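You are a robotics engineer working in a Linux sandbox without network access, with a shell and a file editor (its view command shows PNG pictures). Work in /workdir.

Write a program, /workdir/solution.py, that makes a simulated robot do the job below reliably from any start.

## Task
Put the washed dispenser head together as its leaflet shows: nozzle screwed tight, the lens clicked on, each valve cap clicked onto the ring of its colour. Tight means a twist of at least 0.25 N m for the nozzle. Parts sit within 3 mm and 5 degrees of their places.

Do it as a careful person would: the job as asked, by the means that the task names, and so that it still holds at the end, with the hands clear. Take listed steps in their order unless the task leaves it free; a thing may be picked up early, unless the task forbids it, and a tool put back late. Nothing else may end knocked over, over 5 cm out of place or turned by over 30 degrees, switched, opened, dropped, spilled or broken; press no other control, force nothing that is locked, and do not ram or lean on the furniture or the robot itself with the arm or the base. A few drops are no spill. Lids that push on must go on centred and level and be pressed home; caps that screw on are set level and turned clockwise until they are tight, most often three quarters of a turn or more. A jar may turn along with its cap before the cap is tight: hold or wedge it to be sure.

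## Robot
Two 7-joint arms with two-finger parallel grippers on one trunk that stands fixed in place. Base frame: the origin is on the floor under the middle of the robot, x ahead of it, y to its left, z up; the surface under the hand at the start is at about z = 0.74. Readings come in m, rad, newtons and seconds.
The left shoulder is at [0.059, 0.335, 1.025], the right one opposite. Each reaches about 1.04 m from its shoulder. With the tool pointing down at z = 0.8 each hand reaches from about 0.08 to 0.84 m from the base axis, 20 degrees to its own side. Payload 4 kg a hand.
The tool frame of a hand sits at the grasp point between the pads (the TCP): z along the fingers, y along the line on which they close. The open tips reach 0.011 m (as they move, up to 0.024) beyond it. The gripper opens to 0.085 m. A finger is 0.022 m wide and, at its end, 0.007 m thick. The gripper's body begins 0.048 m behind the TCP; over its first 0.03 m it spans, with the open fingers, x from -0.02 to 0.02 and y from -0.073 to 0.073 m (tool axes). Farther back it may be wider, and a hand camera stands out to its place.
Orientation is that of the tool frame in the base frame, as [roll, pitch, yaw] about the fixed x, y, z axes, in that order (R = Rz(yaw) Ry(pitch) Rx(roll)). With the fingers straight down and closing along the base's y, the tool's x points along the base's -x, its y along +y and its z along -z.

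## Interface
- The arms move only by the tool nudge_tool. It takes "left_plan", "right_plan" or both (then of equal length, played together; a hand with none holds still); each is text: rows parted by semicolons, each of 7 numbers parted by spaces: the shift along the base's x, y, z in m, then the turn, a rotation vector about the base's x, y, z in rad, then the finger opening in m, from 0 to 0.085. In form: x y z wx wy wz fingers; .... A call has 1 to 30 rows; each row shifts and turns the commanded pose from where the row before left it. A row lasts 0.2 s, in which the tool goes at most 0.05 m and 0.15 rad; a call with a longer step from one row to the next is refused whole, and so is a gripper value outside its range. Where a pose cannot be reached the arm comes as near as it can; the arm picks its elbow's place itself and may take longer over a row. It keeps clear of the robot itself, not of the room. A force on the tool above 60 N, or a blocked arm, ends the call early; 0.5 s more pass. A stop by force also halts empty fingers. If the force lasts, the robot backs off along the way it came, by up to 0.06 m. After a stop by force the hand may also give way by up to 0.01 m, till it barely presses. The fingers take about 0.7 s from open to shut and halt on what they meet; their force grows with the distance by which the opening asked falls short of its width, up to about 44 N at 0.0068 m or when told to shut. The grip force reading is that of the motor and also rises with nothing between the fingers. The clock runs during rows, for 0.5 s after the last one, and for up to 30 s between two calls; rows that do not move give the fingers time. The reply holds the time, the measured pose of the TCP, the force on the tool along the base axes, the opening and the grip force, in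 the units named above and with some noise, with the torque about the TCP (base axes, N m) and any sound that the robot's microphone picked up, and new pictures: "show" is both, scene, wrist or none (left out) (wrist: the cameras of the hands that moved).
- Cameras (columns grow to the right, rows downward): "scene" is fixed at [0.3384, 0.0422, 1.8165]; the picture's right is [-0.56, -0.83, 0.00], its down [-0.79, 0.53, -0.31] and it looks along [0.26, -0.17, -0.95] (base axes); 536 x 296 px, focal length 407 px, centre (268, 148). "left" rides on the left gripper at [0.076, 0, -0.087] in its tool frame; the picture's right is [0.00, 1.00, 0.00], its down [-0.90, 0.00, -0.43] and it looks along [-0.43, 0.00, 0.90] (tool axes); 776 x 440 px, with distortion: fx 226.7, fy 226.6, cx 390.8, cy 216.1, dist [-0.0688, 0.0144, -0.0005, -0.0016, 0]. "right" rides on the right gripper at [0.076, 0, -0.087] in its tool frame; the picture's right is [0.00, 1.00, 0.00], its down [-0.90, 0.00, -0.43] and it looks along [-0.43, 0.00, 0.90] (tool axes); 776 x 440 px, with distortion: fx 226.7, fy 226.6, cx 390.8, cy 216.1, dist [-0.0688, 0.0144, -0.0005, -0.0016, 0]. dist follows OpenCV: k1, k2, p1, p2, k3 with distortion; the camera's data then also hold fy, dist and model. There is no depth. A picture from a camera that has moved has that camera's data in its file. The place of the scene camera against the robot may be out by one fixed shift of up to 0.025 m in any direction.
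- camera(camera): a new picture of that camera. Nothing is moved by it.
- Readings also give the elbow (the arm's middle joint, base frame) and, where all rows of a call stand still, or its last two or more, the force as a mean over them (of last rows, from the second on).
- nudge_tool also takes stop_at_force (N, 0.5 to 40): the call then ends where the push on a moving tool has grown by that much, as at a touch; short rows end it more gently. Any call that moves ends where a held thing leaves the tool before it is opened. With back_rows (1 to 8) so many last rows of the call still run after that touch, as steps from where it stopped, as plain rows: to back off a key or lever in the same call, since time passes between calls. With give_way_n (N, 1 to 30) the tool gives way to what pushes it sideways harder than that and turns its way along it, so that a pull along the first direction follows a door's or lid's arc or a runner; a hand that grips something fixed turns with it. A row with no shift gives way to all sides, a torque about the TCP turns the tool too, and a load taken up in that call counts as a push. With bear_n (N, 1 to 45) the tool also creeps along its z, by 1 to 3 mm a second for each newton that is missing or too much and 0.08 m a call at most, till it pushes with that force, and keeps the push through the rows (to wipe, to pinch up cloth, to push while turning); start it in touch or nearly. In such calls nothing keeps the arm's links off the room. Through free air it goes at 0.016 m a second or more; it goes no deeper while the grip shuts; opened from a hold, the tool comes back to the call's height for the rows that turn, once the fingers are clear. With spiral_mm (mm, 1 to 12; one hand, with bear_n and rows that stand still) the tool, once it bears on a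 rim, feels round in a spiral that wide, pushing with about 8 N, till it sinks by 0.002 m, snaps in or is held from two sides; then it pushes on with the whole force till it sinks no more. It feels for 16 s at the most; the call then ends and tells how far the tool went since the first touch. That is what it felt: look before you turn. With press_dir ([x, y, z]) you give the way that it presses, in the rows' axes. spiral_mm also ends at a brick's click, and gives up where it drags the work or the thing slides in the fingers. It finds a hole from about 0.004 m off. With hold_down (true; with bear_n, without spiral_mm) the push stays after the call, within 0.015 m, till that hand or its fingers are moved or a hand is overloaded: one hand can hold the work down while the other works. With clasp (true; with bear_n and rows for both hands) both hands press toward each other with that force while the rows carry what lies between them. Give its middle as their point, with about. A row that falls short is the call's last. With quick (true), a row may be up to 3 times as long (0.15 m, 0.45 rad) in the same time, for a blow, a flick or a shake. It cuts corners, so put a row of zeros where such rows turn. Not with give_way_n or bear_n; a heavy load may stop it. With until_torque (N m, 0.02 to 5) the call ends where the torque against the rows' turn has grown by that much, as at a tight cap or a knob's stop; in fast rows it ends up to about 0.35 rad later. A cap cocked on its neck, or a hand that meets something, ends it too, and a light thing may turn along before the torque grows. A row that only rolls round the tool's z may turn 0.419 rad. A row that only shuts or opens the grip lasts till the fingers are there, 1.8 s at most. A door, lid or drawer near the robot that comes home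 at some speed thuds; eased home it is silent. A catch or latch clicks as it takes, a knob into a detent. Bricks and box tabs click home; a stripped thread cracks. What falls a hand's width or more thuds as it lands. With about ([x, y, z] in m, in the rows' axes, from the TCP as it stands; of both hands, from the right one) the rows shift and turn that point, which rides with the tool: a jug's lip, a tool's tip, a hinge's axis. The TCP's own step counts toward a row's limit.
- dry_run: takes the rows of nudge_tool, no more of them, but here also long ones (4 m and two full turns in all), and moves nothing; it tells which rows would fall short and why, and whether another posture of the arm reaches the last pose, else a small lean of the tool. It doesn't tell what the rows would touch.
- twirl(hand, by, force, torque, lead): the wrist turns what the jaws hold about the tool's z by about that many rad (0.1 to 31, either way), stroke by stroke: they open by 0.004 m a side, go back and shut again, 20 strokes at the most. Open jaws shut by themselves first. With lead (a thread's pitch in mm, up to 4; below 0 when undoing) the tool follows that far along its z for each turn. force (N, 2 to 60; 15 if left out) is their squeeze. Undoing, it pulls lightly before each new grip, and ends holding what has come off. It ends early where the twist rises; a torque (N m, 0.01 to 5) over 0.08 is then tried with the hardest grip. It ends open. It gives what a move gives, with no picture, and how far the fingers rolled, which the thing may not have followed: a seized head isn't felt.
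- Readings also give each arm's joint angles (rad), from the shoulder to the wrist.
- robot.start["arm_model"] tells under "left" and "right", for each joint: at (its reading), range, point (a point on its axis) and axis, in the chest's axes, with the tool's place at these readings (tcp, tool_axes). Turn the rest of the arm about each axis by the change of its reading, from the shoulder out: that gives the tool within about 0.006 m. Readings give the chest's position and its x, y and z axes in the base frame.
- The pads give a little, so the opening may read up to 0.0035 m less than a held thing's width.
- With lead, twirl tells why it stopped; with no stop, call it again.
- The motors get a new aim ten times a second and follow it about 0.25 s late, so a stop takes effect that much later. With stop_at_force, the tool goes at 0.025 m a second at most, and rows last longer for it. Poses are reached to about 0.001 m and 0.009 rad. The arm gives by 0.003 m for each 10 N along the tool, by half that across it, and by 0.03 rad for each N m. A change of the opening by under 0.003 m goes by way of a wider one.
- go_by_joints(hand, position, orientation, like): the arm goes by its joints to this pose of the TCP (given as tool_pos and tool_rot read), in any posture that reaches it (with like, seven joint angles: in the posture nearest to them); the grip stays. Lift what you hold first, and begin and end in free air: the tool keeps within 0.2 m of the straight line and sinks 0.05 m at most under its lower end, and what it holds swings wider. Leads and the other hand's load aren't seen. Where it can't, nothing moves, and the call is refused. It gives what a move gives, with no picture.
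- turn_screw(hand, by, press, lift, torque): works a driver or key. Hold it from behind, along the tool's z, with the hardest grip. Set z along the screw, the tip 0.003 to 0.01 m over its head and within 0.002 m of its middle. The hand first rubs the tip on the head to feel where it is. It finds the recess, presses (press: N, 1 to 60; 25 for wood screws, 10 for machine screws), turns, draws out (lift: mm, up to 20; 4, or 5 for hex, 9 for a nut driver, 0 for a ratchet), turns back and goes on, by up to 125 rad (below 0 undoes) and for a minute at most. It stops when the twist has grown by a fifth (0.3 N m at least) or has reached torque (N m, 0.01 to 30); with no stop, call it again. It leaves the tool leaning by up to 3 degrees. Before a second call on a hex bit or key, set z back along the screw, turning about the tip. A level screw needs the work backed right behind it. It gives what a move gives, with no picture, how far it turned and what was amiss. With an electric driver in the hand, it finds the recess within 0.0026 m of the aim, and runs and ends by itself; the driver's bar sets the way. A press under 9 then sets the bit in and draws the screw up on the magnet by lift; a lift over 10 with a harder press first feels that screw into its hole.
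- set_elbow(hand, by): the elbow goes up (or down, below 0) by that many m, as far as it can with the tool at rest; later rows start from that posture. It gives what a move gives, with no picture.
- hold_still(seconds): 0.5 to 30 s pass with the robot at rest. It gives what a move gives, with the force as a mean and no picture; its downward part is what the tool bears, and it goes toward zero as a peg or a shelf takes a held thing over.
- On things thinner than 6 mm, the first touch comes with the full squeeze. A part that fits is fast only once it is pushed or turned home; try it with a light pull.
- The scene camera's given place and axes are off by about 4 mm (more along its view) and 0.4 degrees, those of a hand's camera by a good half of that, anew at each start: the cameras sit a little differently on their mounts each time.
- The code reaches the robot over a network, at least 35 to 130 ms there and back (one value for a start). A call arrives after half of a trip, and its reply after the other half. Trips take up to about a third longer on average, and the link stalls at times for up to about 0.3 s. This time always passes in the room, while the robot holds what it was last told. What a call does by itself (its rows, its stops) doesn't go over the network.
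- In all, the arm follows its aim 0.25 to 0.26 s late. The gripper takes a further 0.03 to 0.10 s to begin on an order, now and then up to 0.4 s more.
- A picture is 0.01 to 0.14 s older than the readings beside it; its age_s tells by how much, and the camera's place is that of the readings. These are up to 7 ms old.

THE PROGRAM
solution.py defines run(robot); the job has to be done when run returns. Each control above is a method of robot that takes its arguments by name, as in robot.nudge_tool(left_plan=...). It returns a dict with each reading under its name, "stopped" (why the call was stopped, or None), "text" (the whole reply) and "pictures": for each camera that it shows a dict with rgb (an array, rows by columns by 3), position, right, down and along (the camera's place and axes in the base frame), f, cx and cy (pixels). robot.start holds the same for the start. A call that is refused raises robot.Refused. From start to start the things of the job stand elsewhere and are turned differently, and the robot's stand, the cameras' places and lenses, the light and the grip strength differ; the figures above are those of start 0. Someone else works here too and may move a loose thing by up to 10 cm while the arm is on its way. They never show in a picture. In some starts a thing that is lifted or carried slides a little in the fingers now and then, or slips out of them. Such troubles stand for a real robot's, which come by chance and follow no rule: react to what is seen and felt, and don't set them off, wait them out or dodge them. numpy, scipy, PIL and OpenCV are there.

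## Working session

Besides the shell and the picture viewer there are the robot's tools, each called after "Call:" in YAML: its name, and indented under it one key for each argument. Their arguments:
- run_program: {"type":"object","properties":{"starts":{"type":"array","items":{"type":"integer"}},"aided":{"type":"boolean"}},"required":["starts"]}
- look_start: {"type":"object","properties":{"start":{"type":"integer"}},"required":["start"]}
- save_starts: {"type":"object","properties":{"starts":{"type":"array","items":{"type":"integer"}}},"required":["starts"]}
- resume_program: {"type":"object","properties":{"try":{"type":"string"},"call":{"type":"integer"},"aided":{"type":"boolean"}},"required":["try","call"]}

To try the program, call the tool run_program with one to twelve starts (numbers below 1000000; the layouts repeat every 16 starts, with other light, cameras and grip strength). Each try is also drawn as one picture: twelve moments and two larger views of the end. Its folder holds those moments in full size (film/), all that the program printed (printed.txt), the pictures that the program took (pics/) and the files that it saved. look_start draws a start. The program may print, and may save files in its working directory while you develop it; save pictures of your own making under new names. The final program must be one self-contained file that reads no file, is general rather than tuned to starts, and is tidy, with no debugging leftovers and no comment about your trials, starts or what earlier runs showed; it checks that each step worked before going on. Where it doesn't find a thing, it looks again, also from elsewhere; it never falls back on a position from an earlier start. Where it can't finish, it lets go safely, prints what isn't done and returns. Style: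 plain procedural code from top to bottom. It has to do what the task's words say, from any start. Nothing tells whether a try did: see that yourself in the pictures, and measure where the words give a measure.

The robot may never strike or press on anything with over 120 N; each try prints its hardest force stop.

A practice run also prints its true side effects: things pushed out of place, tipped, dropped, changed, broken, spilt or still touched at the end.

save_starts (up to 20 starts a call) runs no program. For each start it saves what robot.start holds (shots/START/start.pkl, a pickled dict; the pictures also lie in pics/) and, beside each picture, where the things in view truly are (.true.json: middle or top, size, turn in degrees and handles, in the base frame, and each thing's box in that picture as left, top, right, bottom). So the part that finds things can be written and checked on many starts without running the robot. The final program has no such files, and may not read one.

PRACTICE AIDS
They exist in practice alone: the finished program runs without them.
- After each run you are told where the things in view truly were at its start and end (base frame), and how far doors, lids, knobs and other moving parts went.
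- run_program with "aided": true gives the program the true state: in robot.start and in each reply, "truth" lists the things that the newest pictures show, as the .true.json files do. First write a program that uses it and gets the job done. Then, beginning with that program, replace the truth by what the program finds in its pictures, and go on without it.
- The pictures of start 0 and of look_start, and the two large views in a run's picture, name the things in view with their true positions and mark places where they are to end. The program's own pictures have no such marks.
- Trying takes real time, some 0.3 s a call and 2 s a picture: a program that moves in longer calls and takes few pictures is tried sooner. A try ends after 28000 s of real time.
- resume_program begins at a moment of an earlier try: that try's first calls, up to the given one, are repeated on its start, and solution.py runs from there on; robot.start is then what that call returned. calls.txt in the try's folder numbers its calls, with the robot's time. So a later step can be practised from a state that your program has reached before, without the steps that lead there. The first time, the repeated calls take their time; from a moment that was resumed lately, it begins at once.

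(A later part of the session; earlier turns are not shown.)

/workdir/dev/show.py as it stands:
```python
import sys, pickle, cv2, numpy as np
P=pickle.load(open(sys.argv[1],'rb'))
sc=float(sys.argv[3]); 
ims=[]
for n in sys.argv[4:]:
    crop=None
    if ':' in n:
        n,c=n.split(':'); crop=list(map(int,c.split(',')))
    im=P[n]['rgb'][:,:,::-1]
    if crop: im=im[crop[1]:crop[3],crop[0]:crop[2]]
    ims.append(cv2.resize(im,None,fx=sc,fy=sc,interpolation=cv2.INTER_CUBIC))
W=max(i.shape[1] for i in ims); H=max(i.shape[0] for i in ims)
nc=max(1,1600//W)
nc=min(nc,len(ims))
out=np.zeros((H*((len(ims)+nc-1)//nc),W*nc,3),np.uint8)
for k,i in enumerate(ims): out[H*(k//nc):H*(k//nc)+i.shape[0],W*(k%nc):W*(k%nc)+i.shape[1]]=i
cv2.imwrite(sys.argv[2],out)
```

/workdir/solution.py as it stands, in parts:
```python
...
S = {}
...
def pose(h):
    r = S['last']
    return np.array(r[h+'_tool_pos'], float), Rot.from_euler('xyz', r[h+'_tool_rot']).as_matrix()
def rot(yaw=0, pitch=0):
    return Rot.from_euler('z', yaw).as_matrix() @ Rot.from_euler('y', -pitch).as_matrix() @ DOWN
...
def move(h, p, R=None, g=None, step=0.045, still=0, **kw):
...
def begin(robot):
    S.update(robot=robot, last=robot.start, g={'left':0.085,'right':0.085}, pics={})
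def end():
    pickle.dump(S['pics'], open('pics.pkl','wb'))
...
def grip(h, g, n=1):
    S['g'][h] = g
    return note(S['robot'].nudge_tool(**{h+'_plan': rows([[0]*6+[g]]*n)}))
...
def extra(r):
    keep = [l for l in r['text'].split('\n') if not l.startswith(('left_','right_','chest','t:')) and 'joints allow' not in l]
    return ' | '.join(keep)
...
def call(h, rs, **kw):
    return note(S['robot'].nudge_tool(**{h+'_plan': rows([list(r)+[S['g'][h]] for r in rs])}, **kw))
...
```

Call:
run_program:
  starts: [0]
  aided: true

```text
start 0: the program ran to its end; ended at 131 s after 128 calls; force stops 0; side effects: none; picture: runs/005_start0/film.png
truly, at the start (base frame, m): valve sleeve middle [0.776, 0.214, 0.76], turned 22.0 degrees; valve piston middle [0.453, 0.018, 0.764], turned 163.0 degrees; valve sleeve middle [0.442, -0.093, 0.76], turned 19.0 degrees; valve piston middle [0.721, 0.167, 0.764], turned 95.0 degrees; valve sleeve middle [0.785, 0.303, 0.76], turned 180.0 degrees; valve piston middle [0.71, 0.033, 0.764], turned 120.0 degrees; valve sleeve middle [0.564, 0.105, 0.76], turned -26.0 degrees; valve piston middle [0.56, -0.173, 0.764], turned 115.0 degrees; nozzle gasket middle [0.705, -0.264, 0.752], turned 59.0 degrees; diffuser middle [0.632, -0.183, 0.753], turned -59.0 degrees; yellow valve cap middle [0.415, -0.475, 0.756], turned 26.0 degrees; blue valve cap middle [0.599, -0.398, 0.756], turned -115.0 degrees; orange valve cap middle [0.585, -0.458, 0.756], turned -90.0 degrees; red valve cap middle [0.584, -0.509, 0.756], turned 106.0 degrees; nozzle middle [0.509, -0.298, 0.772], turned 25.0 degrees; pilot lens middle [0.448, -0.189, 0.751], turned -20.0 degrees
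truly, at the end (base frame, m): valve sleeve middle [0.776, 0.214, 0.76], turned 22.0 degrees; valve piston middle [0.453, 0.018, 0.764], turned 163.0 degrees; valve sleeve middle [0.47, -0.068, 0.76], turned -12.0 degrees; valve piston middle [0.721, 0.167, 0.764], turned 95.0 degrees; valve sleeve middle [0.785, 0.303, 0.76], turned 180.0 degrees; valve piston middle [0.71, 0.033, 0.764], turned 120.0 degrees; valve sleeve middle [0.564, 0.105, 0.76], turned -26.0 degrees; valve piston middle [0.56, -0.173, 0.764], turned 115.0 degrees; nozzle gasket middle [0.583, -0.07, 0.797], turned 90.0 degrees; diffuser middle [0.582, -0.07, 0.81], turned 23.0 degrees; yellow valve cap middle [0.415, -0.475, 0.756], turned 26.0 degrees; blue valve cap middle [0.599, -0.398, 0.756], turned -115.0 degrees; orange valve cap middle [0.585, -0.458, 0.756], turned -90.0 degrees; red valve cap middle [0.584, -0.509, 0.756], turned 106.0 degrees; nozzle middle [0.582, -0.07, 0.837], turned 127.0 degrees; pilot lens middle [0.448, -0.189, 0.751], turned -20.0 degrees
  0.4 12. ] F=[-2.1, -1.6, 6.6] Tz=-0.03 gap=29.7 
   true diffuser [-0.8  0.  14.5] [0.797, 0.824] 0 23.0
nozzle gripped p=[ 0.   0.2 -0.2] F=[0.4, -0.1, 0.3] Tz=0.01 gap=52.0 
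 above p=[-0.6 -0.1 34.2] F=[0.0, 0.3, 0.0] Tz=-0.03 gap=52.0 
   p=[-0.4 -0.3 31.2] F=[-0.2, -0.4, 0.3] Tz=-0.03 gap=52.0 
   p=[-0.5 -0.2 27.5] F=[0.1, 0.3, 0.3] Tz=-0.01 gap=52.0 
   p=[-0.8 -0.4 25.5] F=[0.2, 1.0, -0.1] Tz=0.00 gap=52.0 
   p=[-0.5 -0.6 21.6] F=[0.1, 1.1, -0.9] Tz=0.02 gap=52.0 
   p=[-0.7  0.1 19. ] F=[-1.0, -1.5, 0.6] Tz=-0.05 gap=52.0 
   p=[-0.6  0.1 19. ] F=[-2.7, 1.8, 3.4] Tz=0.03 gap=52.0 
   p=[-0.6  0.1 19. ] F=[-3.8, -0.4, 7.7] Tz=0.03 gap=52.0 
turn -0.45 p=[-0.6  0.1 18.8] F=[-3.8, -0.4, 4.0] Tz=0.05 gap=52.0 
turn -0.90 p=[-0.6  0.1 18.7] F=[-5.1, -0.9, 4.2] Tz=0.03 gap=52.0 
turn -1.35 p=[-0.6  0.1 18.5] F=[-2.8, 0.3, 3.4] Tz=0.03 gap=52.0 
turn -1.80 p=[-0.7  0.1 18.4] F=[-3.4, -0.1, 2.8] Tz=0.01 gap=52.0 
turn -2.25 p=[-0.8  0.1 18.2] F=[-2.2, 0.5, 4.4] Tz=-0.02 gap=52.0 
turn -2.70 p=[-0.8  0.1 18.1] F=[-2.5, 0.5, 3.2] Tz=0.04 gap=52.0 
turn 3.14 p=[-0.8  0.1 18. ] F=[-3.4, 1.2, 4.5] Tz=0.07 gap=52.0 
turn 2.69 p=[-1.   0.2 18. ] F=[-2.5, 1.0, 2.3] Tz=0.01 gap=52.0 
turn 2.24 p=[-1.   0.2 17.9] F=[-2.8, 0.1, 3.7] Tz=0.07 gap=52.0 
turn 1.78 p=[-0.9  0.2 17.7] F=[-3.1, 0.0, 3.9] Tz=0.04 gap=52.0 
   true nozzle [-0.8  0.  41.5] [0.805, 0.869] 0 127.0
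valve sleeve gripped p=[ 0.3 -0.7  0.2] F=[-0.5, 0.3, -0.1] Tz=0.01 gap=19.9 
 above p=[-58.  -36.3  98.5] F=[-1.4, -0.8, -0.1] Tz=-0.01 gap=19.9 right hand out of reach, approached as far as the arm can: row 1 (row 1: joint 6, 7 at its end (1 is at the shoulder); short by 0.028 m and 0.105 rad)
   p=[-57.9 -35.9  93.8] F=[-0.5, 0.5, 0.3] Tz=0.01 gap=19.9 
   p=[-57.9 -36.2  89.4] F=[0.2, 0.7, -0.2] Tz=-0.01 gap=19.9 
   p=[-57.6 -36.2  86.1] F=[-0.7, 0.2, -0.4] Tz=-0.01 gap=19.9 
   p=[-58.  -36.1  82.3] F=[0.6, -0.2, -1.4] Tz=-0.01 gap=19.9 
   p=[-57.7 -36.   77.6] F=[0.4, 0.6, 0.5] Tz=-0.01 gap=19.9 
   p=[-57.5 -36.3  73.6] F=[0.6, -0.2, -1.3] Tz=0.02 gap=19.9 
   p=[-57.5 -36.2  69.5] F=[-1.3, 0.1, -0.2] Tz=-0.01 gap=19.9 
   p=[-57.5 -36.5  66. ] F=[0.0, -0.2, 0.0] Tz=0.02 gap=19.9 
   p=[-57.6 -36.7  61.2] F=[-0.4, -0.1, 0.4] Tz=0.00 gap=19.9 
   p=[-57.6 -36.5  57.6] F=[-0.4, 0.1, 0.4] Tz=-0.01 gap=19.9 
   p=[-57.4 -36.6  53.9] F=[0.0, 0.4, 0.3] Tz=0.00 gap=19.9 
   p=[-57.3 -36.5  49.1] F=[-0.2, -0.2, -0.8] Tz=0.00 gap=19.9 
   p=[-57.4 -36.5  46.1] F=[-0.2, 0.5, -0.9] Tz=-0.02 gap=19.9
```

```bash
cd /workdir; d=$(ls -d runs/* | tail -1); head -32 $d/printed.txt | cut -c1-200;  c=240,100,540,330; python3 dev/show.py $d/pics.pkl v/a.png 2.5 "nozzle gasket:$c" "diffuser:$c" "nozzle:$c" "valve sleeve:$c"
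```

```text
nozzle gasket gripped p=[0.  0.9 0. ] F=[0.9, -0.2, -0.2] Tz=0.00 gap=52.1 
 above p=[-1.   0.1 18.7] F=[-0.5, 0.7, 0.3] Tz=0.00 gap=52.1 
   p=[-0.9  0.1 15.4] F=[-0.3, 0.0, 0.1] Tz=0.00 gap=52.1 
   p=[-0.9  0.3 12.2] F=[0.6, 0.1, -0.1] Tz=-0.03 gap=52.1 
   p=[-0.8  0.5 11. ] F=[0.2, 0.0, 3.0] Tz=-0.03 gap=52.1 
   p=[-1.2  0.2  6.2] F=[0.2, -0.1, -0.7] Tz=0.03 gap=52.1 
   p=[-1.   0.4  3.1] F=[-0.7, 0.0, -0.4] Tz=0.01 gap=52.1 
   p=[-1.2  0.2  0.9] F=[0.4, 0.5, -0.3] Tz=-0.01 gap=52.1 
   p=[-0.8  0.2  0.8] F=[0.2, 1.3, 4.9] Tz=-0.02 gap=52.1 
   p=[-0.8  0.2  0.8] F=[-1.2, -0.7, 8.7] Tz=0.00 gap=52.1 
   true nozzle gasket [0.2 0.  1.5] [0.795, 0.8] 0 90.0
diffuser gripped p=[0.  1.1 0.4] F=[-0.3, -0.3, 0.1] Tz=-0.03 gap=29.7 
 above p=[-0.4  0.2 19.6] F=[-0.1, 0.6, 0.2] Tz=0.01 gap=29.7 
   p=[-0.3  0.2 16.4] F=[0.1, 0.2, -1.1] Tz=0.02 gap=29.7 
   p=[-0.3  0.2 13.3] F=[-0.2, -0.2, 0.3] Tz=0.02 gap=29.7 
   p=[-0.3  0.4 12.4] F=[-1.4, -0.6, 3.4] Tz=-0.01 gap=29.7 
   p=[-0.6  0.4 12. ] F=[-2.1, -1.6, 6.6] Tz=-0.03 gap=29.7 
   true diffuser [-0.8  0.  14.5] [0.797, 0.824] 0 23.0
nozzle gripped p=[ 0.   0.2 -0.2] F=[0.4, -0.1, 0.3] Tz=0.01 gap=52.0 
 above p=[-0.6 -0.1 34.2] F=[0.0, 0.3, 0.0] Tz=-0.03 gap=52.0 
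   p=[-0.4 -0.3 31.2] F=[-0.2, -0.4, 0.3] Tz=-0.03 gap=52.0 
   p=[-0.5 -0.2 27.5] F=[0.1, 0.3, 0.3] Tz=-0.01 gap=52.0 
   p=[-0.8 -0.4 25.5] F=[0.2, 1.0, -0.1] Tz=0.00 gap=52.0 
   p=[-0.5 -0.6 21.6] F=[0.1, 1.1, -0.9] Tz=0.02 gap=52.0 
   p=[-0.7  0.1 19. ] F=[-1.0, -1.5, 0.6] Tz=-0.05 gap=52.0 
   p=[-0.6  0.1 19. ] F=[-2.7, 1.8, 3.4] Tz=0.03 gap=52.0 
   p=[-0.6  0.1 19. ] F=[-3.8, -0.4, 7.7] Tz=0.03 gap=52.0 
turn -0.45 p=[-0.6  0.1 18.8] F=[-3.8, -0.4, 4.0] Tz=0.05 gap=52.0 
turn -0.90 p=[-0.6  0.1 18.7] F=[-5.1, -0.9, 4.2] Tz=0.03 gap=52.0 
turn -1.35 p=[-0.6  0.1 18.5] F=[-2.8, 0.3, 3.4] Tz=0.03 gap=52.0 
turn -1.80 p=[-0.7  0.1 18.4] F=[-3.4, -0.1, 2.8] Tz=0.01 gap=52.0 
turn -2.25 p=[-0.8  0.1 18.2] F=[-2.2, 0.5, 4.4] Tz=-0.02 gap=52.0 
```

View /workdir/v/a.png

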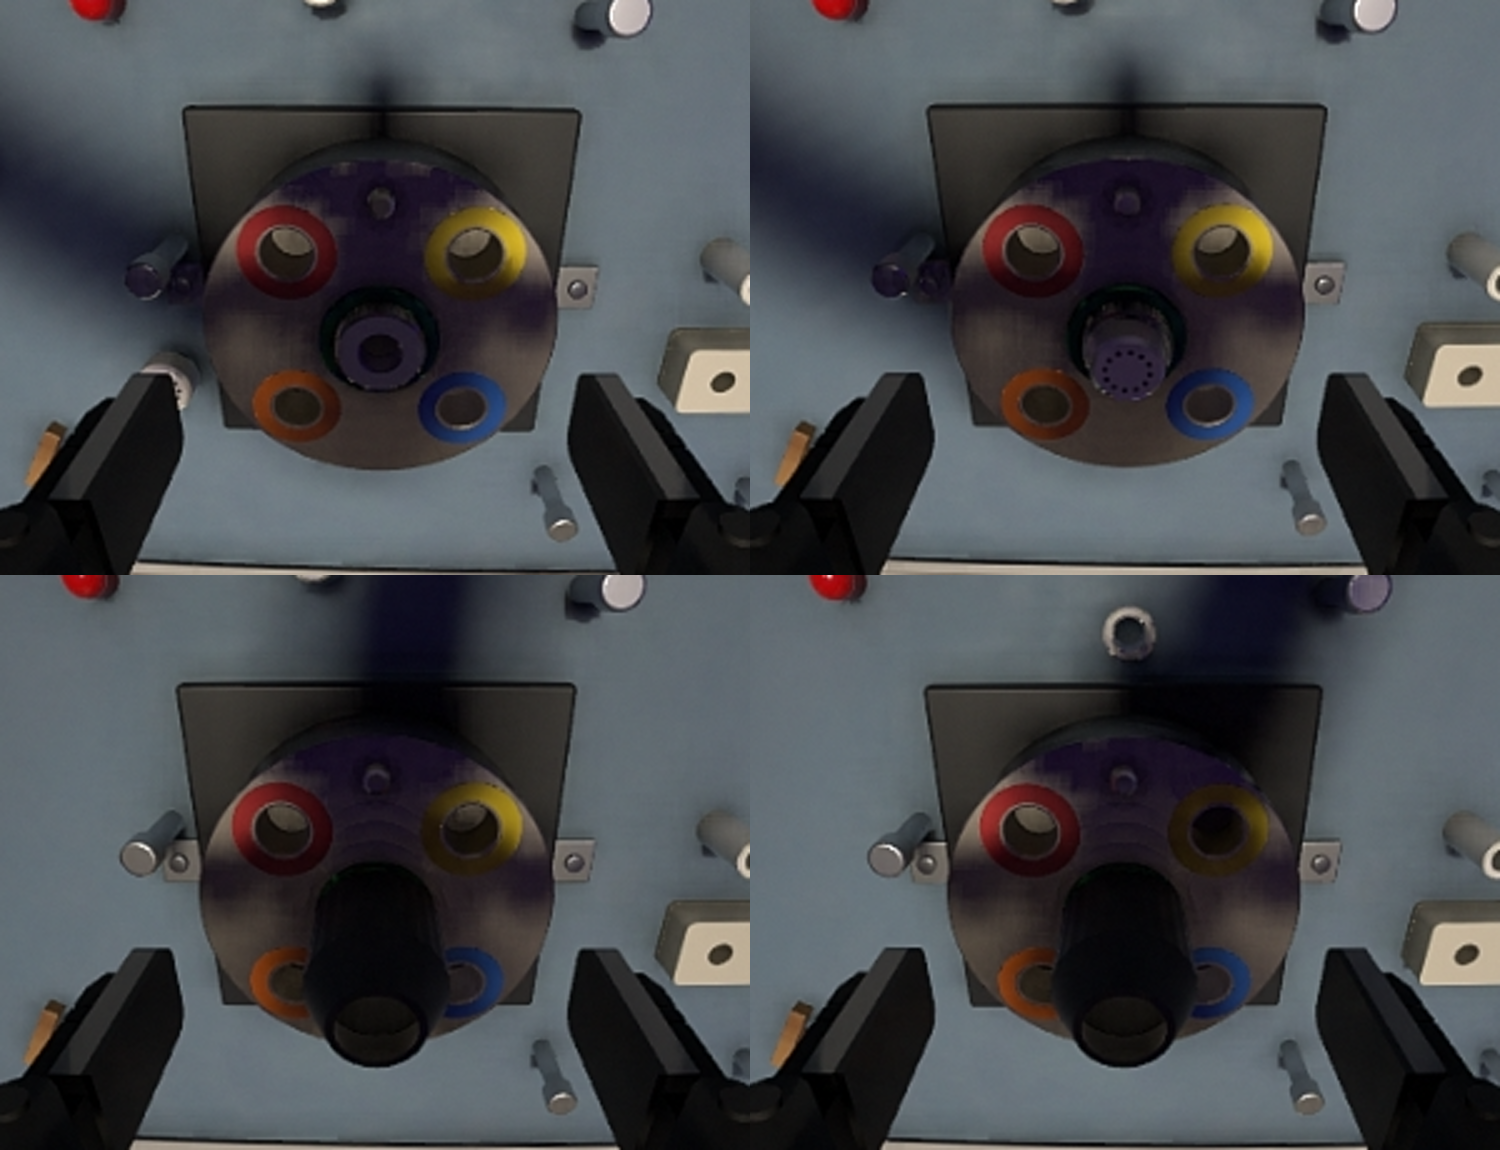

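```bash
cd /workdir; cat dev/base.py > solution.py; cat >> solution.py <<'EOF'
def run(robot):
    begin(robot)
    h='right'
    t0=time.time()
    move('left', [0.40, 0.40, 1.05], rot())
    p,R=pose(h); cmd=p.copy()
    def e(tag): 
        q,Q=pose(h); print(tag,'%.1f'%S['last']['t'],((q-cmd)*1000).round(1),(Rot.from_matrix(Q@R.T).as_rotvec()*1000).round(0), S['last'][h+'_contact_force'])
    for d,n in [([0,0.02,-0.04],4),([0,0,-0.01],1),([0.0005,0,0],1),([0,0.001,0],1),([-0.04,0.02,0],3)]:
        call(h,[d+[0,0,0]]*n); cmd+=np.array(d)*n; e('move')
        for i in range(3): call(h,[[0]*6]); e('   still')
    print('real',time.time()-t0)
    grip(h,0.0)
    d=np.array([0.38,-0.30,0.74+0.024+0.003])-cmd
    call(h,[list(d/5)+[0,0,0]]*5); cmd+=d; e('near table')
    for i in range(7): call(h,[[0,0,-0.002,0,0,0]]); cmd[2]-=0.002; e('push %.4f'%pose(h)[0][2])
    for i in range(2): call(h,[[0]*6]*3); e('   still')
    for i in range(4): call(h,[[0,0,0.004,0,0,0]]); cmd[2]+=0.004; e('back')
    r=call(h,[[0,0,-0.002,0,0,0]]*10,stop_at_force=3); e('guard'); print(extra(r))
    call(h,[[0]*6]*3); e('   still')
    r=call(h,[[0,0,0.005,0,0,0]]); e('up 5')
    r=call(h,[[0,0,-0.02,0,0,0]],stop_at_force=3); e('guard fast'); print(extra(r))
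    r=call(h,[[0]*6]*5,bear_n=15); e('bear'); print(extra(r))
    r=call(h,[[0]*6]*2); e('still')
    r=call(h,[[0,0,0.005,0,0,0]]); e('up 5')
    t0=time.time(); r=call(h,[[0]*6],show='wrist'); print('real pic',time.time()-t0)
    t0=time.time(); robot.camera(camera='right'); print('real pic',time.time()-t0)
    t0=time.time(); robot.camera(camera='scene'); print('real pic',time.time()-t0)
    t0=time.time(); call(h,[[0,0,0.005,0,0,0]]*30); print('real 30 rows',time.time()-t0)
    t0=time.time(); robot.dry_run(right_plan='0.1 0 0 0 0 -3 0.05'); print('real dry',time.time()-t0)
    end()
EOF
```

```text
(no output)
```

Call:
run_program:
  starts: [0]

```text
start 0: the program ran to its end; ended at 51 s after 48 calls; force stops 0; side effects: none; picture: runs/006_start0/film.png
truly, at the start (base frame, m): valve sleeve middle [0.776, 0.214, 0.76], turned 22.0 degrees; valve piston middle [0.453, 0.018, 0.764], turned 163.0 degrees; valve sleeve middle [0.442, -0.093, 0.76], turned 19.0 degrees; valve piston middle [0.721, 0.167, 0.764], turned 95.0 degrees; valve sleeve middle [0.785, 0.303, 0.76], turned 180.0 degrees; valve piston middle [0.71, 0.033, 0.764], turned 120.0 degrees; valve sleeve middle [0.564, 0.105, 0.76], turned -26.0 degrees; valve piston middle [0.56, -0.173, 0.764], turned 115.0 degrees; nozzle gasket middle [0.705, -0.264, 0.752], turned 59.0 degrees; diffuser middle [0.632, -0.183, 0.753], turned -59.0 degrees; yellow valve cap middle [0.415, -0.475, 0.756], turned 26.0 degrees; blue valve cap middle [0.599, -0.398, 0.756], turned -115.0 degrees; orange valve cap middle [0.585, -0.458, 0.756], turned -90.0 degrees; red valve cap middle [0.584, -0.509, 0.756], turned 106.0 degrees; nozzle middle [0.509, -0.298, 0.772], turned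 25.0 degrees; pilot lens middle [0.448, -0.189, 0.751], turned -20.0 degrees
truly, at the end (base frame, m): valve sleeve middle [0.776, 0.214, 0.76], turned 22.0 degrees; valve piston middle [0.453, 0.018, 0.764], turned 163.0 degrees; valve sleeve middle [0.442, -0.093, 0.76], turned 19.0 degrees; valve piston middle [0.721, 0.167, 0.764], turned 95.0 degrees; valve sleeve middle [0.785, 0.303, 0.76], turned 180.0 degrees; valve piston middle [0.71, 0.033, 0.764], turned 120.0 degrees; valve sleeve middle [0.564, 0.105, 0.76], turned -26.0 degrees; valve piston middle [0.56, -0.173, 0.764], turned 115.0 degrees; nozzle gasket middle [0.705, -0.264, 0.752], turned 59.0 degrees; diffuser middle [0.632, -0.183, 0.753], turned -59.0 degrees; yellow valve cap middle [0.415, -0.475, 0.756], turned 26.0 degrees; blue valve cap middle [0.599, -0.398, 0.756], turned -115.0 degrees; orange valve cap middle [0.585, -0.458, 0.756], turned -90.0 degrees; red valve cap middle [0.584, -0.509, 0.756], turned 106.0 degrees; nozzle middle [0.509, -0.298, 0.772], turned 25.0 degrees; pilot lens middle [0.397, -0.21, 0.751], turned -49.0 degrees
0.] [-0.1, -0.2, 0.2]
   still 10.9 [-0.4 -0.2  0.5] [-1.  0. -0.] [0.3, -0.8, -0.2]
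   still 11.7 [-0.4 -0.2  0.5] [-1.  0. -0.] [0.7, -0.7, -1.1]
   still 12.6 [-0.4 -0.2  0.5] [-1.  0. -0.] [0.1, 0.3, 0.3]
move 13.4 [ 0.4 -0.3  0.6] [-1.  0. -0.] [-0.2, -0.9, 0.1]
   still 14.2 [ 0.3 -0.4  0.5] [-1.  0. -0.] [1.1, -0.2, -0.8]
   still 15.0 [ 0.3 -0.4  0.5] [-1.  0. -0.] [0.2, -0.2, 0.3]
   still 15.8 [ 0.3 -0.4  0.5] [-1.  0. -0.] [0.4, -1.1, -1.1]
move 17.2 [-0.4 -0.2  0.5] [-1. -1. -0.] [-0.6, 0.0, -0.8]
   still 18.0 [ 0.  -0.3  0.3] [-1.  0. -0.] [1.1, -0.8, 0.3]
   still 18.9 [ 0.  -0.4  0.4] [-1.  0. -0.] [-0.6, 0.1, -0.2]
   still 19.7 [ 0.  -0.3  0.4] [-1.  0. -0.] [-0.1, -0.1, 0.7]
real 10.49721384048462
near table 23.1 [ 0.  -0.1  0. ] [0. 0. 0.] [0.1, 0.5, 0.7]
push 0.7657 23.9 [-0.1  0.7  0.7] [-1.  0. -0.] [-0.1, 0.0, 0.4]
push 0.7639 24.7 [-0.4  0.6  0.9] [-1. -0.  2.] [-0.2, -0.4, 0.2]
push 0.7638 25.6 [-0.4  0.6  2.8] [-0.  0.  2.] [0.2, 1.3, 5.7]
push 0.7638 26.4 [-0.4  0.6  4.8] [-1. -0.  2.] [-0.2, 1.0, 11.7]
push 0.7638 27.2 [-0.4  0.6  6.8] [-3. -0.  2.] [-1.2, -0.9, 17.1]
push 0.7638 28.0 [-0.4  0.7  8.8] [-3. -0.  2.] [-2.1, -0.8, 23.5]
push 0.7638 28.9 [-0.4  0.7 10.8] [-3. -0.  2.] [-1.8, 0.0, 28.6]
   still 30.1 [-0.4  0.7 10.8] [-3. -0.  2.] [-1.7, -0.8, 28.2]
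   still 31.3 [-0.4  0.7 10.8] [-3. -0.  2.] [-2.6, -0.4, 28.2]
back 32.1 [-0.4  0.6  6.8] [-1. -0.  2.] [-2.4, 1.1, 20.2]
back 32.9 [-0.4  0.6  2.8] [-0.  0.  2.] [-1.4, 1.7, 8.0]
back 33.8 [-0.2 -0.7 -0.2] [-1.  0. -0.] [-0.5, -0.3, -0.1]
back 34.6 [-0.2 -0.9  0.1] [-1.  0. -0.] [0.2, -0.3, 0.4]
guard 36.1 [-0.7  0.4 -5.1] [-1.  0. -0.] [-0.1, -0.2, 0.9]
stopped in row 5 (right hand): the force on the tool changed by as much as was asked; the commanded pose now lies on the row's line, as far along as the tool got
   still 37.4 [-0.7  0.2 -5.1] [-1.  0. -0.] [-0.4, -0.5, 0.5]
up 5 38.2 [-0.7  0.2  0.2] [-1.  0. -0.] [0.5, 1.0, -0.5]
guard fast 39.4 [-0.6  0.9 -5.2] [-1.  0. -0.] [0.8, 0.6, 0.4]
stopped in row 1 (right hand): the force on the tool changed by as much as was asked; the commanded pose now lies on the row's line, as far along as the tool got
bear 41.0 [-0.6  0.8 -5.3] [-0.  0.  2.] [-1.7, 1.4, 14.7]

still 42.0 [-0.6  0.8 -5.3] [-0.  0.  2.] [-1.7, 0.4, 14.4]
up 5 42.9 [-0.8  0.7 -5.2] [-1.  0. -0.] [-0.4, 0.2, 0.9]
real pic 1.6131250858306885
real pic 1.0300757884979248
real pic 0.4490203857421875
real 30 rows 4.036752223968506
real dry 0.32798051834106445
```

```bash
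cd /workdir; cat > dev/base.py <<'EOF'
import numpy as np, cv2, pickle, time
from scipy.spatial.transform import Rotation as Rot
DOWN = np.diag([-1.0, 1.0, -1.0])
CAM_P = np.array([0.076, 0, -0.087])
S = {}
def note(r):
    S['last'] = r
    return r
def pose(h):
    r = S['last']
    return np.array(r[h+'_tool_pos'], float), Rot.from_euler('xyz', r[h+'_tool_rot']).as_matrix()
def rot(yaw=0, pitch=0):
    return Rot.from_euler('z', yaw).as_matrix() @ Rot.from_euler('y', -pitch).as_matrix() @ DOWN
def rows(rs):
    return '; '.join(' '.join('%.5f' % v for v in r) for r in rs)
def move(h, p, yaw=None, lean=0, g=None, still=0, **kw):
    p0, R0 = pose(h)
    y0,l0=S['yl'][h]
    if yaw is None: yaw=y0
    if g is None: g = S['g'][h]
    S['g'][h] = g; S['yl'][h]=(yaw,lean)
    d = np.array(p) - p0
    n = int(max(1, np.ceil(np.linalg.norm(d)/0.045), np.ceil(np.hypot(yaw-y0,lean-l0)/0.135)))
    Rs=[R0]+[rot(y0+(yaw-y0)*(i+1)/n,l0+(lean-l0)*(i+1)/n) for i in range(n)]
    rs = [list(d/n) + list(Rot.from_matrix(Rs[i+1]@Rs[i].T).as_rotvec()) + [g] for i in range(n)] + [[0]*6+[g]]*still
    while rs:
        r = note(S['robot'].nudge_tool(**{h+'_plan': rows(rs[:30])}, **kw))
        rs = rs[30:]
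        if r['stopped']: print('STOP', r['stopped']); break
    if 'out of reach' in r['text']: print(extra(r))
    return r
def snap(h, name):
    r = S['robot'].camera(camera=h)
    p = r['pictures'][h]
    S['pics'][name] = dict(p, truth=r.get('truth'), tool=pose(h) if h!='scene' else None)
    return p
def begin(robot):
    S.update(robot=robot, last=robot.start, g={'left':0.085,'right':0.085}, pics={}, yl={'left':(0,0),'right':(0,0)})
def end():
    pickle.dump(S['pics'], open('pics.pkl','wb'))
def cam_at(h, c, yaw, lean=0, **kw):
    return move(h, np.array(c) - rot(yaw,lean) @ CAM_P, yaw, lean, **kw)
def tip(g):
    return 0.0106 + np.sqrt(0.0575**2 - (0.037 - (0.0854-g)/2)**2) - 0.044
def grip(h, g, n=1):
    S['g'][h] = g
    return note(S['robot'].nudge_tool(**{h+'_plan': rows([[0]*6+[g]]*n)}))
def truth(name, near):
    T = [t for t in S['robot'].camera(camera='scene')['truth'] if t['name']==name]
    return min(T, key=lambda t: np.linalg.norm(np.array(t['centre'][:2])-near[:2]))
def exact(h, p, yaw, tol=0.0003, **kw):
    for i in range(4):
        r = move(h, p, yaw, **kw)
        if np.linalg.norm((pose(h)[0]-p)[:2]) < tol and abs(pose(h)[0][2]-p[2])<0.001: break
    return r
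def extra(r):
    keep = [l for l in r['text'].split('\n') if not l.startswith(('left_','right_','chest','t:')) and 'joints allow' not in l]
    return ' | '.join(keep).replace('the force on the tool changed by as much as was asked; the commanded pose now lies on the row\'s line, as far along as the tool got','touch')
def sh(h, tag='', ref=(0,0,0)):
    r = S['last']
    print('%s p=%s F=%s Tz=%.2f g=%.1f %s' % (tag, ((np.array(r[h+'_tool_pos'])-ref)*1000).round(1), r[h+'_contact_force'], r[h+'_wrist_torque'][2], r[h+'_finger_gap']*1000, extra(r)))
def call(h, rs, **kw):
    return note(S['robot'].nudge_tool(**{h+'_plan': rows([list(r)+[S['g'][h]] for r in rs])}, **kw))
def tr(name, C):
    T=[t for t in S['robot'].camera(camera='scene')['truth'] if t['name']==name]
    for t in T:
        if np.linalg.norm(np.array(t['centre'][:2])-C[:2])<0.08: print('   true',name,((np.array(t['centre'])-C)*1000).round(1),t['foot_top_z'],t['tilt'],t['yaw'])
EOF
cat dev/base.py > solution.py; cat >> solution.py <<'EOF'
def run(robot):
    begin(robot)
    h='right'
    move('left', [0.40, 0.40, 1.05], 0.3)
    C = np.array([0.5824,-0.0700,0.795])
    def pick(name,near,w,zt,yaw,op=0.016):
        t = truth(name,near); x,y,_ = t['centre']
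        z = zt + tip(w)
        move(h,[x,y,0.93],yaw,g=w+op)
        move(h,[x,y,z+0.04],yaw)
        t = truth(name,near); x,y,_ = t['centre']
        exact(h,np.array([x,y,z+0.012]),yaw)
        exact(h,np.array([x,y,z]),yaw)
        grip(h,0.0); sh(h,name+' gripped',[x,y,z])
        up = pose(h)[0][2]-t['foot_top_z'][0]
        move(h,[x,y,0.89+up],yaw)
        return up
    def put(name,xy,z0,up,yaw,depth):
        ref=np.array([xy[0],xy[1],C[2]+up])
        move(h,[xy[0],xy[1],0.89+up],yaw)
        exact(h,np.array([xy[0],xy[1],z0+up+0.003]),yaw); sh(h,' above',ref)
        call(h,[[0,0,-(depth+0.003)/10,0,0,0]]*10,stop_at_force=3); sh(h,' touch',ref)
        return ref
    def play(ref):
        p=pose(h)[0]; out=[]
        for d in [(1,0),(-1,0),(0,1),(0,-1)]:
            call(h,[[d[0]*0.0005,d[1]*0.0005,0,0,0,0]]*8,stop_at_force=3)
            out.append(round(float(((pose(h)[0]-ref)[:2]@np.abs(d))*1000),1))
            if d[0]+d[1]<0: move(h,p)
        print(' play',out)
    def leave(name,w,op=0.008):
        grip(h,w+op); p,R=pose(h); move(h,[p[0],p[1],0.93]); tr(name,C)
    up=pick('nozzle gasket',[0,0],0.052,0.7485,np.radians(59-90))
    ref=put('nozzle gasket',C,C[2]+0.015,up,0,0.009); play(ref); call(h,[[0,0,-0.001,0,0,0]]*10,stop_at_force=3); sh(h,' touch',ref); leave('nozzle gasket',0.052)
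    up=pick('diffuser',[0,0],0.03,0.757,-1.57)
    ref=put('diffuser',C,C[2]+0.015,up,0,0.008); play(ref); call(h,[[0,0,-0.001,0,0,0]]*10,stop_at_force=3); sh(h,' touch',ref); leave('diffuser',0.03)
    up=pick('nozzle',[0,0],0.052,0.758,0)
    ref=put('nozzle',C,C[2]+0.03,up,0,0.007); play(ref)
    call(h,[[0,0,-0.002,0,0,0]]*10,stop_at_force=3); sh(h,' touch',ref)
    call(h,[[0]*6]*3,bear_n=10,spiral_mm=2); sh(h,' spiral',ref)
    for k in range(3):
      for i in range(5):
        r=call(h,[[0,0,0,0,0,-0.15]]*6,bear_n=5,until_torque=0.3); yaw=Rot.from_matrix(pose(h)[1]@DOWN).as_euler('xyz')[2]; sh(h,'turn %.2f'%yaw,ref)
        if r['stopped']: break
      if yaw>0.3: yaw-=2*np.pi
      S['yl'][h]=(yaw,0)
      if r['stopped']: break
      grip(h,0.062); tr('nozzle',C); move(h,pose(h)[0],0); grip(h,0.0); sh(h,'regrip',ref)
    call(h,[[0]*6]*3); sh(h,'still',ref)
    leave('nozzle',0.052)
    a=np.radians(135); xy=C[:2]+0.054*np.array([np.cos(a),np.sin(a)]); yaw=a-np.pi
    up=pick('valve sleeve',[0.44,-0.09],0.02,0.771,0)
    ref=put('valve sleeve',xy,C[2],up,yaw,0.012); play(ref); call(h,[[0,0,-0.003,0,0,0]]*10,stop_at_force=3); sh(h,' touch',ref); leave('valve sleeve',0.02)
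    move(h,[C[0]-0.08,C[1]+0.03,0.90],0,0.3,g=0.085,still=1); snap(h,'sleeve'); move(h,[C[0]-0.08,C[1],0.93],0)
    up=pick('valve piston',[0.45,0.02],0.017,0.779,0)
    ref=put('valve piston',xy,C[2]+0.015,up,yaw,0.02); play(ref); call(h,[[0,0,-0.004,0,0,0]]*10,stop_at_force=3); sh(h,' touch',ref); leave('valve piston',0.017)
    move(h,[C[0]-0.08,C[1]+0.03,0.90],0,0.3,g=0.085,still=1); snap(h,'piston'); move(h,[C[0]-0.08,C[1],0.93],0)
    up=pick('yellow valve cap',[0.45,0.02],0.028,0.755,0)
    ref=put('cap',xy,C[2]+0.03,up,yaw,0.035)
    for i in range(8): 
        r=call(h,[[0,0,-0.001,0,0,0]]*2); sh(h,'  press',ref)
        if r[h+'_contact_force'][2]>25: break
    leave('yellow valve cap',0.028)
    xy=C[:2]+[-0.061,0]
    up=pick('pilot lens',[0.45,0.02],0.018,0.746,0)
    ref=put('lens',xy,C[2]+0.015,up,0,0.02)
    for i in range(8): 
        r=call(h,[[0,0,-0.001,0,0,0]]*2); sh(h,'  press',ref)
        if r[h+'_contact_force'][2]>25: break
    leave('pilot lens',0.018)
    move(h,[C[0]-0.08,C[1]+0.03,0.90],0,0.3,g=0.085,still=1); snap(h,'lens')
    end()
EOF
```

```text
(no output)
```

Call:
run_program:
  starts: [0]
  aided: true

```text
start 0: the program crashed; ended at 204 s after 129 calls; force stops 0; side effects: none; picture: runs/007_start0/film.png
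truly, at the start (base frame, m): valve sleeve middle [0.776, 0.214, 0.76], turned 22.0 degrees; valve piston middle [0.453, 0.018, 0.764], turned 163.0 degrees; valve sleeve middle [0.442, -0.093, 0.76], turned 19.0 degrees; valve piston middle [0.721, 0.167, 0.764], turned 95.0 degrees; valve sleeve middle [0.785, 0.303, 0.76], turned 180.0 degrees; valve piston middle [0.71, 0.033, 0.764], turned 120.0 degrees; valve sleeve middle [0.564, 0.105, 0.76], turned -26.0 degrees; valve piston middle [0.56, -0.173, 0.764], turned 115.0 degrees; nozzle gasket middle [0.705, -0.264, 0.752], turned 59.0 degrees; diffuser middle [0.632, -0.183, 0.753], turned -59.0 degrees; yellow valve cap middle [0.415, -0.475, 0.756], turned 26.0 degrees; blue valve cap middle [0.599, -0.398, 0.756], turned -115.0 degrees; orange valve cap middle [0.585, -0.458, 0.756], turned -90.0 degrees; red valve cap middle [0.584, -0.509, 0.756], turned 106.0 degrees; nozzle middle [0.509, -0.298, 0.772], turned 25.0 degrees; pilot lens middle [0.448, -0.189, 0.751], turned -20.0 degrees
truly, at the end (base frame, m): valve sleeve middle [0.776, 0.214, 0.76], turned 22.0 degrees; valve piston middle [0.453, 0.018, 0.764], turned 163.0 degrees; valve sleeve middle [0.449, -0.123, 0.75], turned 6.0 degrees; valve piston middle [0.721, 0.167, 0.764], turned 95.0 degrees; valve sleeve middle [0.785, 0.303, 0.76], turned 180.0 degrees; valve piston middle [0.71, 0.033, 0.764], turned 120.0 degrees; valve sleeve middle [0.564, 0.105, 0.76], turned -26.0 degrees; valve piston middle [0.56, -0.173, 0.764], turned 115.0 degrees; nozzle gasket middle [0.583, -0.07, 0.797], turned 90.0 degrees; diffuser middle [0.582, -0.07, 0.81], turned 32.0 degrees; yellow valve cap middle [0.415, -0.475, 0.756], turned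 26.0 degrees; blue valve cap middle [0.599, -0.398, 0.756], turned -115.0 degrees; orange valve cap middle [0.585, -0.458, 0.756], turned -90.0 degrees; red valve cap middle [0.584, -0.509, 0.756], turned 106.0 degrees; nozzle middle [0.582, -0.07, 0.836], turned 56.0 degrees; pilot lens middle [0.448, -0.189, 0.751], turned -20.0 degrees
, 4.6] Tz=0.04 g=51.6 
turn 1.77 p=[-0.5  0.4  8.7] F=[11.6, -5.4, 4.9] Tz=0.05 g=51.6 
   true nozzle [-0.4  0.  42. ] [0.805, 0.869] 0 127.0
regrip p=[-8.3  0.2  6.3] F=[-4.1, -10.5, 5.1] Tz=-0.07 g=51.0 
turn -0.89 p=[-5.5  6.4  6. ] F=[7.0, 1.6, 0.1] Tz=0.08 g=51.0 
turn -1.79 p=[1.2 8.1 5.4] F=[17.3, 5.0, 0.2] Tz=0.12 g=51.0 
turn -2.69 p=[6.1 3.7 5.1] F=[22.5, -1.1, 5.5] Tz=0.09 g=51.0 
turn 2.68 p=[ 6.1 -3.   5.2] F=[20.2, -8.6, 6.2] Tz=0.06 g=51.0 
turn 1.78 p=[ 0.8 -6.9  4.6] F=[10.3, -14.9, 6.4] Tz=-0.08 g=51.0 
   true nozzle [-0.4  0.  41. ] [0.804, 0.868] 0 23.0
regrip p=[-8.2  0.4  1.9] F=[-4.0, -10.6, 5.8] Tz=-0.13 g=50.7 
turn -0.89 p=[-5.3  6.4  1.6] F=[6.8, -0.1, 4.4] Tz=0.01 g=50.7 
turn -1.78 p=[0.9 8.  1. ] F=[14.8, 5.0, 3.1] Tz=0.11 g=51.4 
turn -2.69 p=[6.3 3.7 0.8] F=[19.9, -0.5, 4.4] Tz=0.10 g=51.4 
turn 2.69 p=[ 6.2 -2.7  0.5] F=[20.0, -7.8, 6.1] Tz=0.06 g=51.4 
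turn 1.78 p=[ 0.9 -6.8  0.2] F=[9.7, -15.5, 7.9] Tz=0.01 g=51.4 
   true nozzle [-0.4  0.  40. ] [0.803, 0.867] 0 -90.0
regrip p=[-6.1  0.3 -2.4] F=[-0.3, -8.7, 4.0] Tz=-0.12 g=50.9 
still p=[-6.1  0.3 -2.4] F=[-0.6, -8.3, 5.1] Tz=-0.05 g=50.9 
   true nozzle [-0.4  0.  41. ] [0.804, 0.868] 0 56.0
valve sleeve gripped p=[-0.2  0.1  0.1] F=[0.0, -0.3, 0.1] Tz=0.00 g=19.6 
STOP stopped in row 1 (right hand): the held thing left the tool; the commanded pose is now the measured one
Traceback (most recent call last):
  File "solution.py", line 120, in run
    ref=put('valve sleeve',xy,C[2],up,yaw,0.012); play(ref); call(h,[[0,0,-0.003,0,0,0]]*10,stop_at_force=3); sh(h,' touch',ref); leave('valve sleeve',0.02)
  File "solution.py", line 88, in put
    exact(h,np.array([xy[0],xy[1],z0+up+0.003]),yaw); sh(h,' above',ref)
    ~~~~~^^^^^^^^^^^^^^^^^^^^^^^^^^^^^^^^^^^^^^^^^^^
  File "solution.py", line 53, in exact
    r = move(h, p, yaw, **kw)
  File "solution.py", line 27, in move
    r = note(S['robot'].nudge_tool(**{h+'_plan': rows(rs[:30])}, **kw))
             ~~~~~~~~~~~~~~~~~~~~~^^^^^^^^^^^^^^^^^^^^^^^^^^^^^^^^^^^^
Refused: row 1 steps farther than a row can; nothing moved
```

```bash
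cd /workdir; d=$(ls -d runs/* | tail -1); head -48 $d/printed.txt | cut -c1-260;  c=270,100,520,300; python3 dev/show.py $d/pics.pkl v/a.png 2.1 "sleeve:$c" "piston:$c" "lens:$c"
```

```text
nozzle gasket gripped p=[ 0.  -0.7 -0.1] F=[0.6, -0.6, -0.6] Tz=-0.02 g=51.9 
 above p=[ 0.  -0.3 18.4] F=[-0.1, -0.6, -0.2] Tz=0.01 g=51.9 
 touch p=[ 0.1 -0.2  6.3] F=[-0.2, 0.3, -0.1] Tz=-0.01 g=51.9 
 play [0.6, -1.5, 1.1, -0.6]
 touch p=[ 0.4 -0.4  2.2] F=[-0.2, 0.4, 1.1] Tz=-0.01 g=51.9 stopped in row 6 (right hand): touch
   true nozzle gasket [0.6 0.  2. ] [0.795, 0.8] 0 90.0
diffuser gripped p=[-0.7 -0.2 -0.2] F=[0.2, 0.2, 0.2] Tz=0.04 g=29.8 
 above p=[-1.1 -0.1 17.9] F=[-0.6, -0.2, -0.2] Tz=0.00 g=29.8 
 touch p=[-0.6  0.5  7.7] F=[-0.3, 0.2, -0.8] Tz=0.01 g=29.8 
 play [0.6, -0.6, 1.1, 0.0]
 touch p=[-0.8  0.3  2. ] F=[1.1, -0.4, 1.3] Tz=0.01 g=29.8 stopped in row 9 (right hand): touch
   true diffuser [-1.4  0.  15. ] [0.797, 0.824] 0 32.0
nozzle gripped p=[ 0.1 -0.1 -0.6] F=[0.9, 0.8, 0.6] Tz=0.03 g=51.6 
 above p=[-0.7  0.4 31.8] F=[-0.3, 0.3, -0.7] Tz=-0.01 g=51.6 
 touch p=[-0.3 -0.2 22. ] F=[-0.3, -0.2, -0.8] Tz=-0.01 g=51.6 
 play [2.8, -0.5, 4.3, -0.1]
 touch p=[-0.6  0.1 11.1] F=[0.3, -0.2, -0.2] Tz=0.02 g=51.6 stopped in row 7 (right hand): touch
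 spiral p=[-1.   0.1 11. ] F=[8.5, -5.9, 6.1] Tz=-0.03 g=51.6 the right tool went since the first touch: [-0.0003, 0.0001, 0.0]
turn -0.91 p=[-0.9  0.3 10.7] F=[12.7, -4.6, 2.7] Tz=0.00 g=51.6 
turn -1.81 p=[-0.5  0.6 10.3] F=[13.7, -4.5, 2.8] Tz=0.01 g=51.6 
turn -2.71 p=[-0.4  0.4  9.8] F=[9.4, -3.8, 4.9] Tz=-0.05 g=51.6 
turn 2.68 p=[-0.4  0.2  9.6] F=[12.7, -6.2, 4.6] Tz=0.04 g=51.6 
turn 1.77 p=[-0.5  0.4  8.7] F=[11.6, -5.4, 4.9] Tz=0.05 g=51.6 
   true nozzle [-0.4  0.  42. ] [0.805, 0.869] 0 127.0
regrip p=[-8.3  0.2  6.3] F=[-4.1, -10.5, 5.1] Tz=-0.07 g=51.0 
turn -0.89 p=[-5.5  6.4  6. ] F=[7.0, 1.6, 0.1] Tz=0.08 g=51.0 
turn -1.79 p=[1.2 8.1 5.4] F=[17.3, 5.0, 0.2] Tz=0.12 g=51.0 
turn -2.69 p=[6.1 3.7 5.1] F=[22.5, -1.1, 5.5] Tz=0.09 g=51.0 
turn 2.68 p=[ 6.1 -3.   5.2] F=[20.2, -8.6, 6.2] Tz=0.06 g=51.0 
turn 1.78 p=[ 0.8 -6.9  4.6] F=[10.3, -14.9, 6.4] Tz=-0.08 g=51.0 
   true nozzle [-0.4  0.  41. ] [0.804, 0.868] 0 23.0
regrip p=[-8.2  0.4  1.9] F=[-4.0, -10.6, 5.8] Tz=-0.13 g=50.7 
turn -0.89 p=[-5.3  6.4  1.6] F=[6.8, -0.1, 4.4] Tz=0.01 g=50.7 
turn -1.78 p=[0.9 8.  1. ] F=[14.8, 5.0, 3.1] Tz=0.11 g=51.4 
turn -2.69 p=[6.3 3.7 0.8] F=[19.9, -0.5, 4.4] Tz=0.10 g=51.4 
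turn 2.69 p=[ 6.2 -2.7  0.5] F=[20.0, -7.8, 6.1] Tz=0.06 g=51.4 
turn 1.78 p=[ 0.9 -6.8  0.2] F=[9.7, -15.5, 7.9] Tz=0.01 g=51.4 
   true nozzle [-0.4  0.  40. ] [0.803, 0.867] 0 -90.0
regrip p=[-6.1  0.3 -2.4] F=[-0.3, -8.7, 4.0] Tz=-0.12 g=50.9 
still p=[-6.1  0.3 -2.4] F=[-0.6, -8.3, 5.1] Tz=-0.05 g=50.9 
   true nozzle [-0.4  0.  41. ] [0.804, 0.868] 0 56.0
valve sleeve gripped p=[-0.2  0.1  0.1] F=[0.0, -0.3, 0.1] Tz=0.00 g=19.6 
STOP stopped in row 1 (right hand): the held thing left the tool; the commanded pose is now the measured one
Traceback (most recent call last):
  File "/workdir/dev/show.py", line 2, in <module>
    P=pickle.load(open(sys.argv[1],'rb'))
                  ~~~~^^^^^^^^^^^^^^^^^^
FileNotFoundError: [Errno 2] No such file or directory: 'runs/007_start0/pics.pkl'
```

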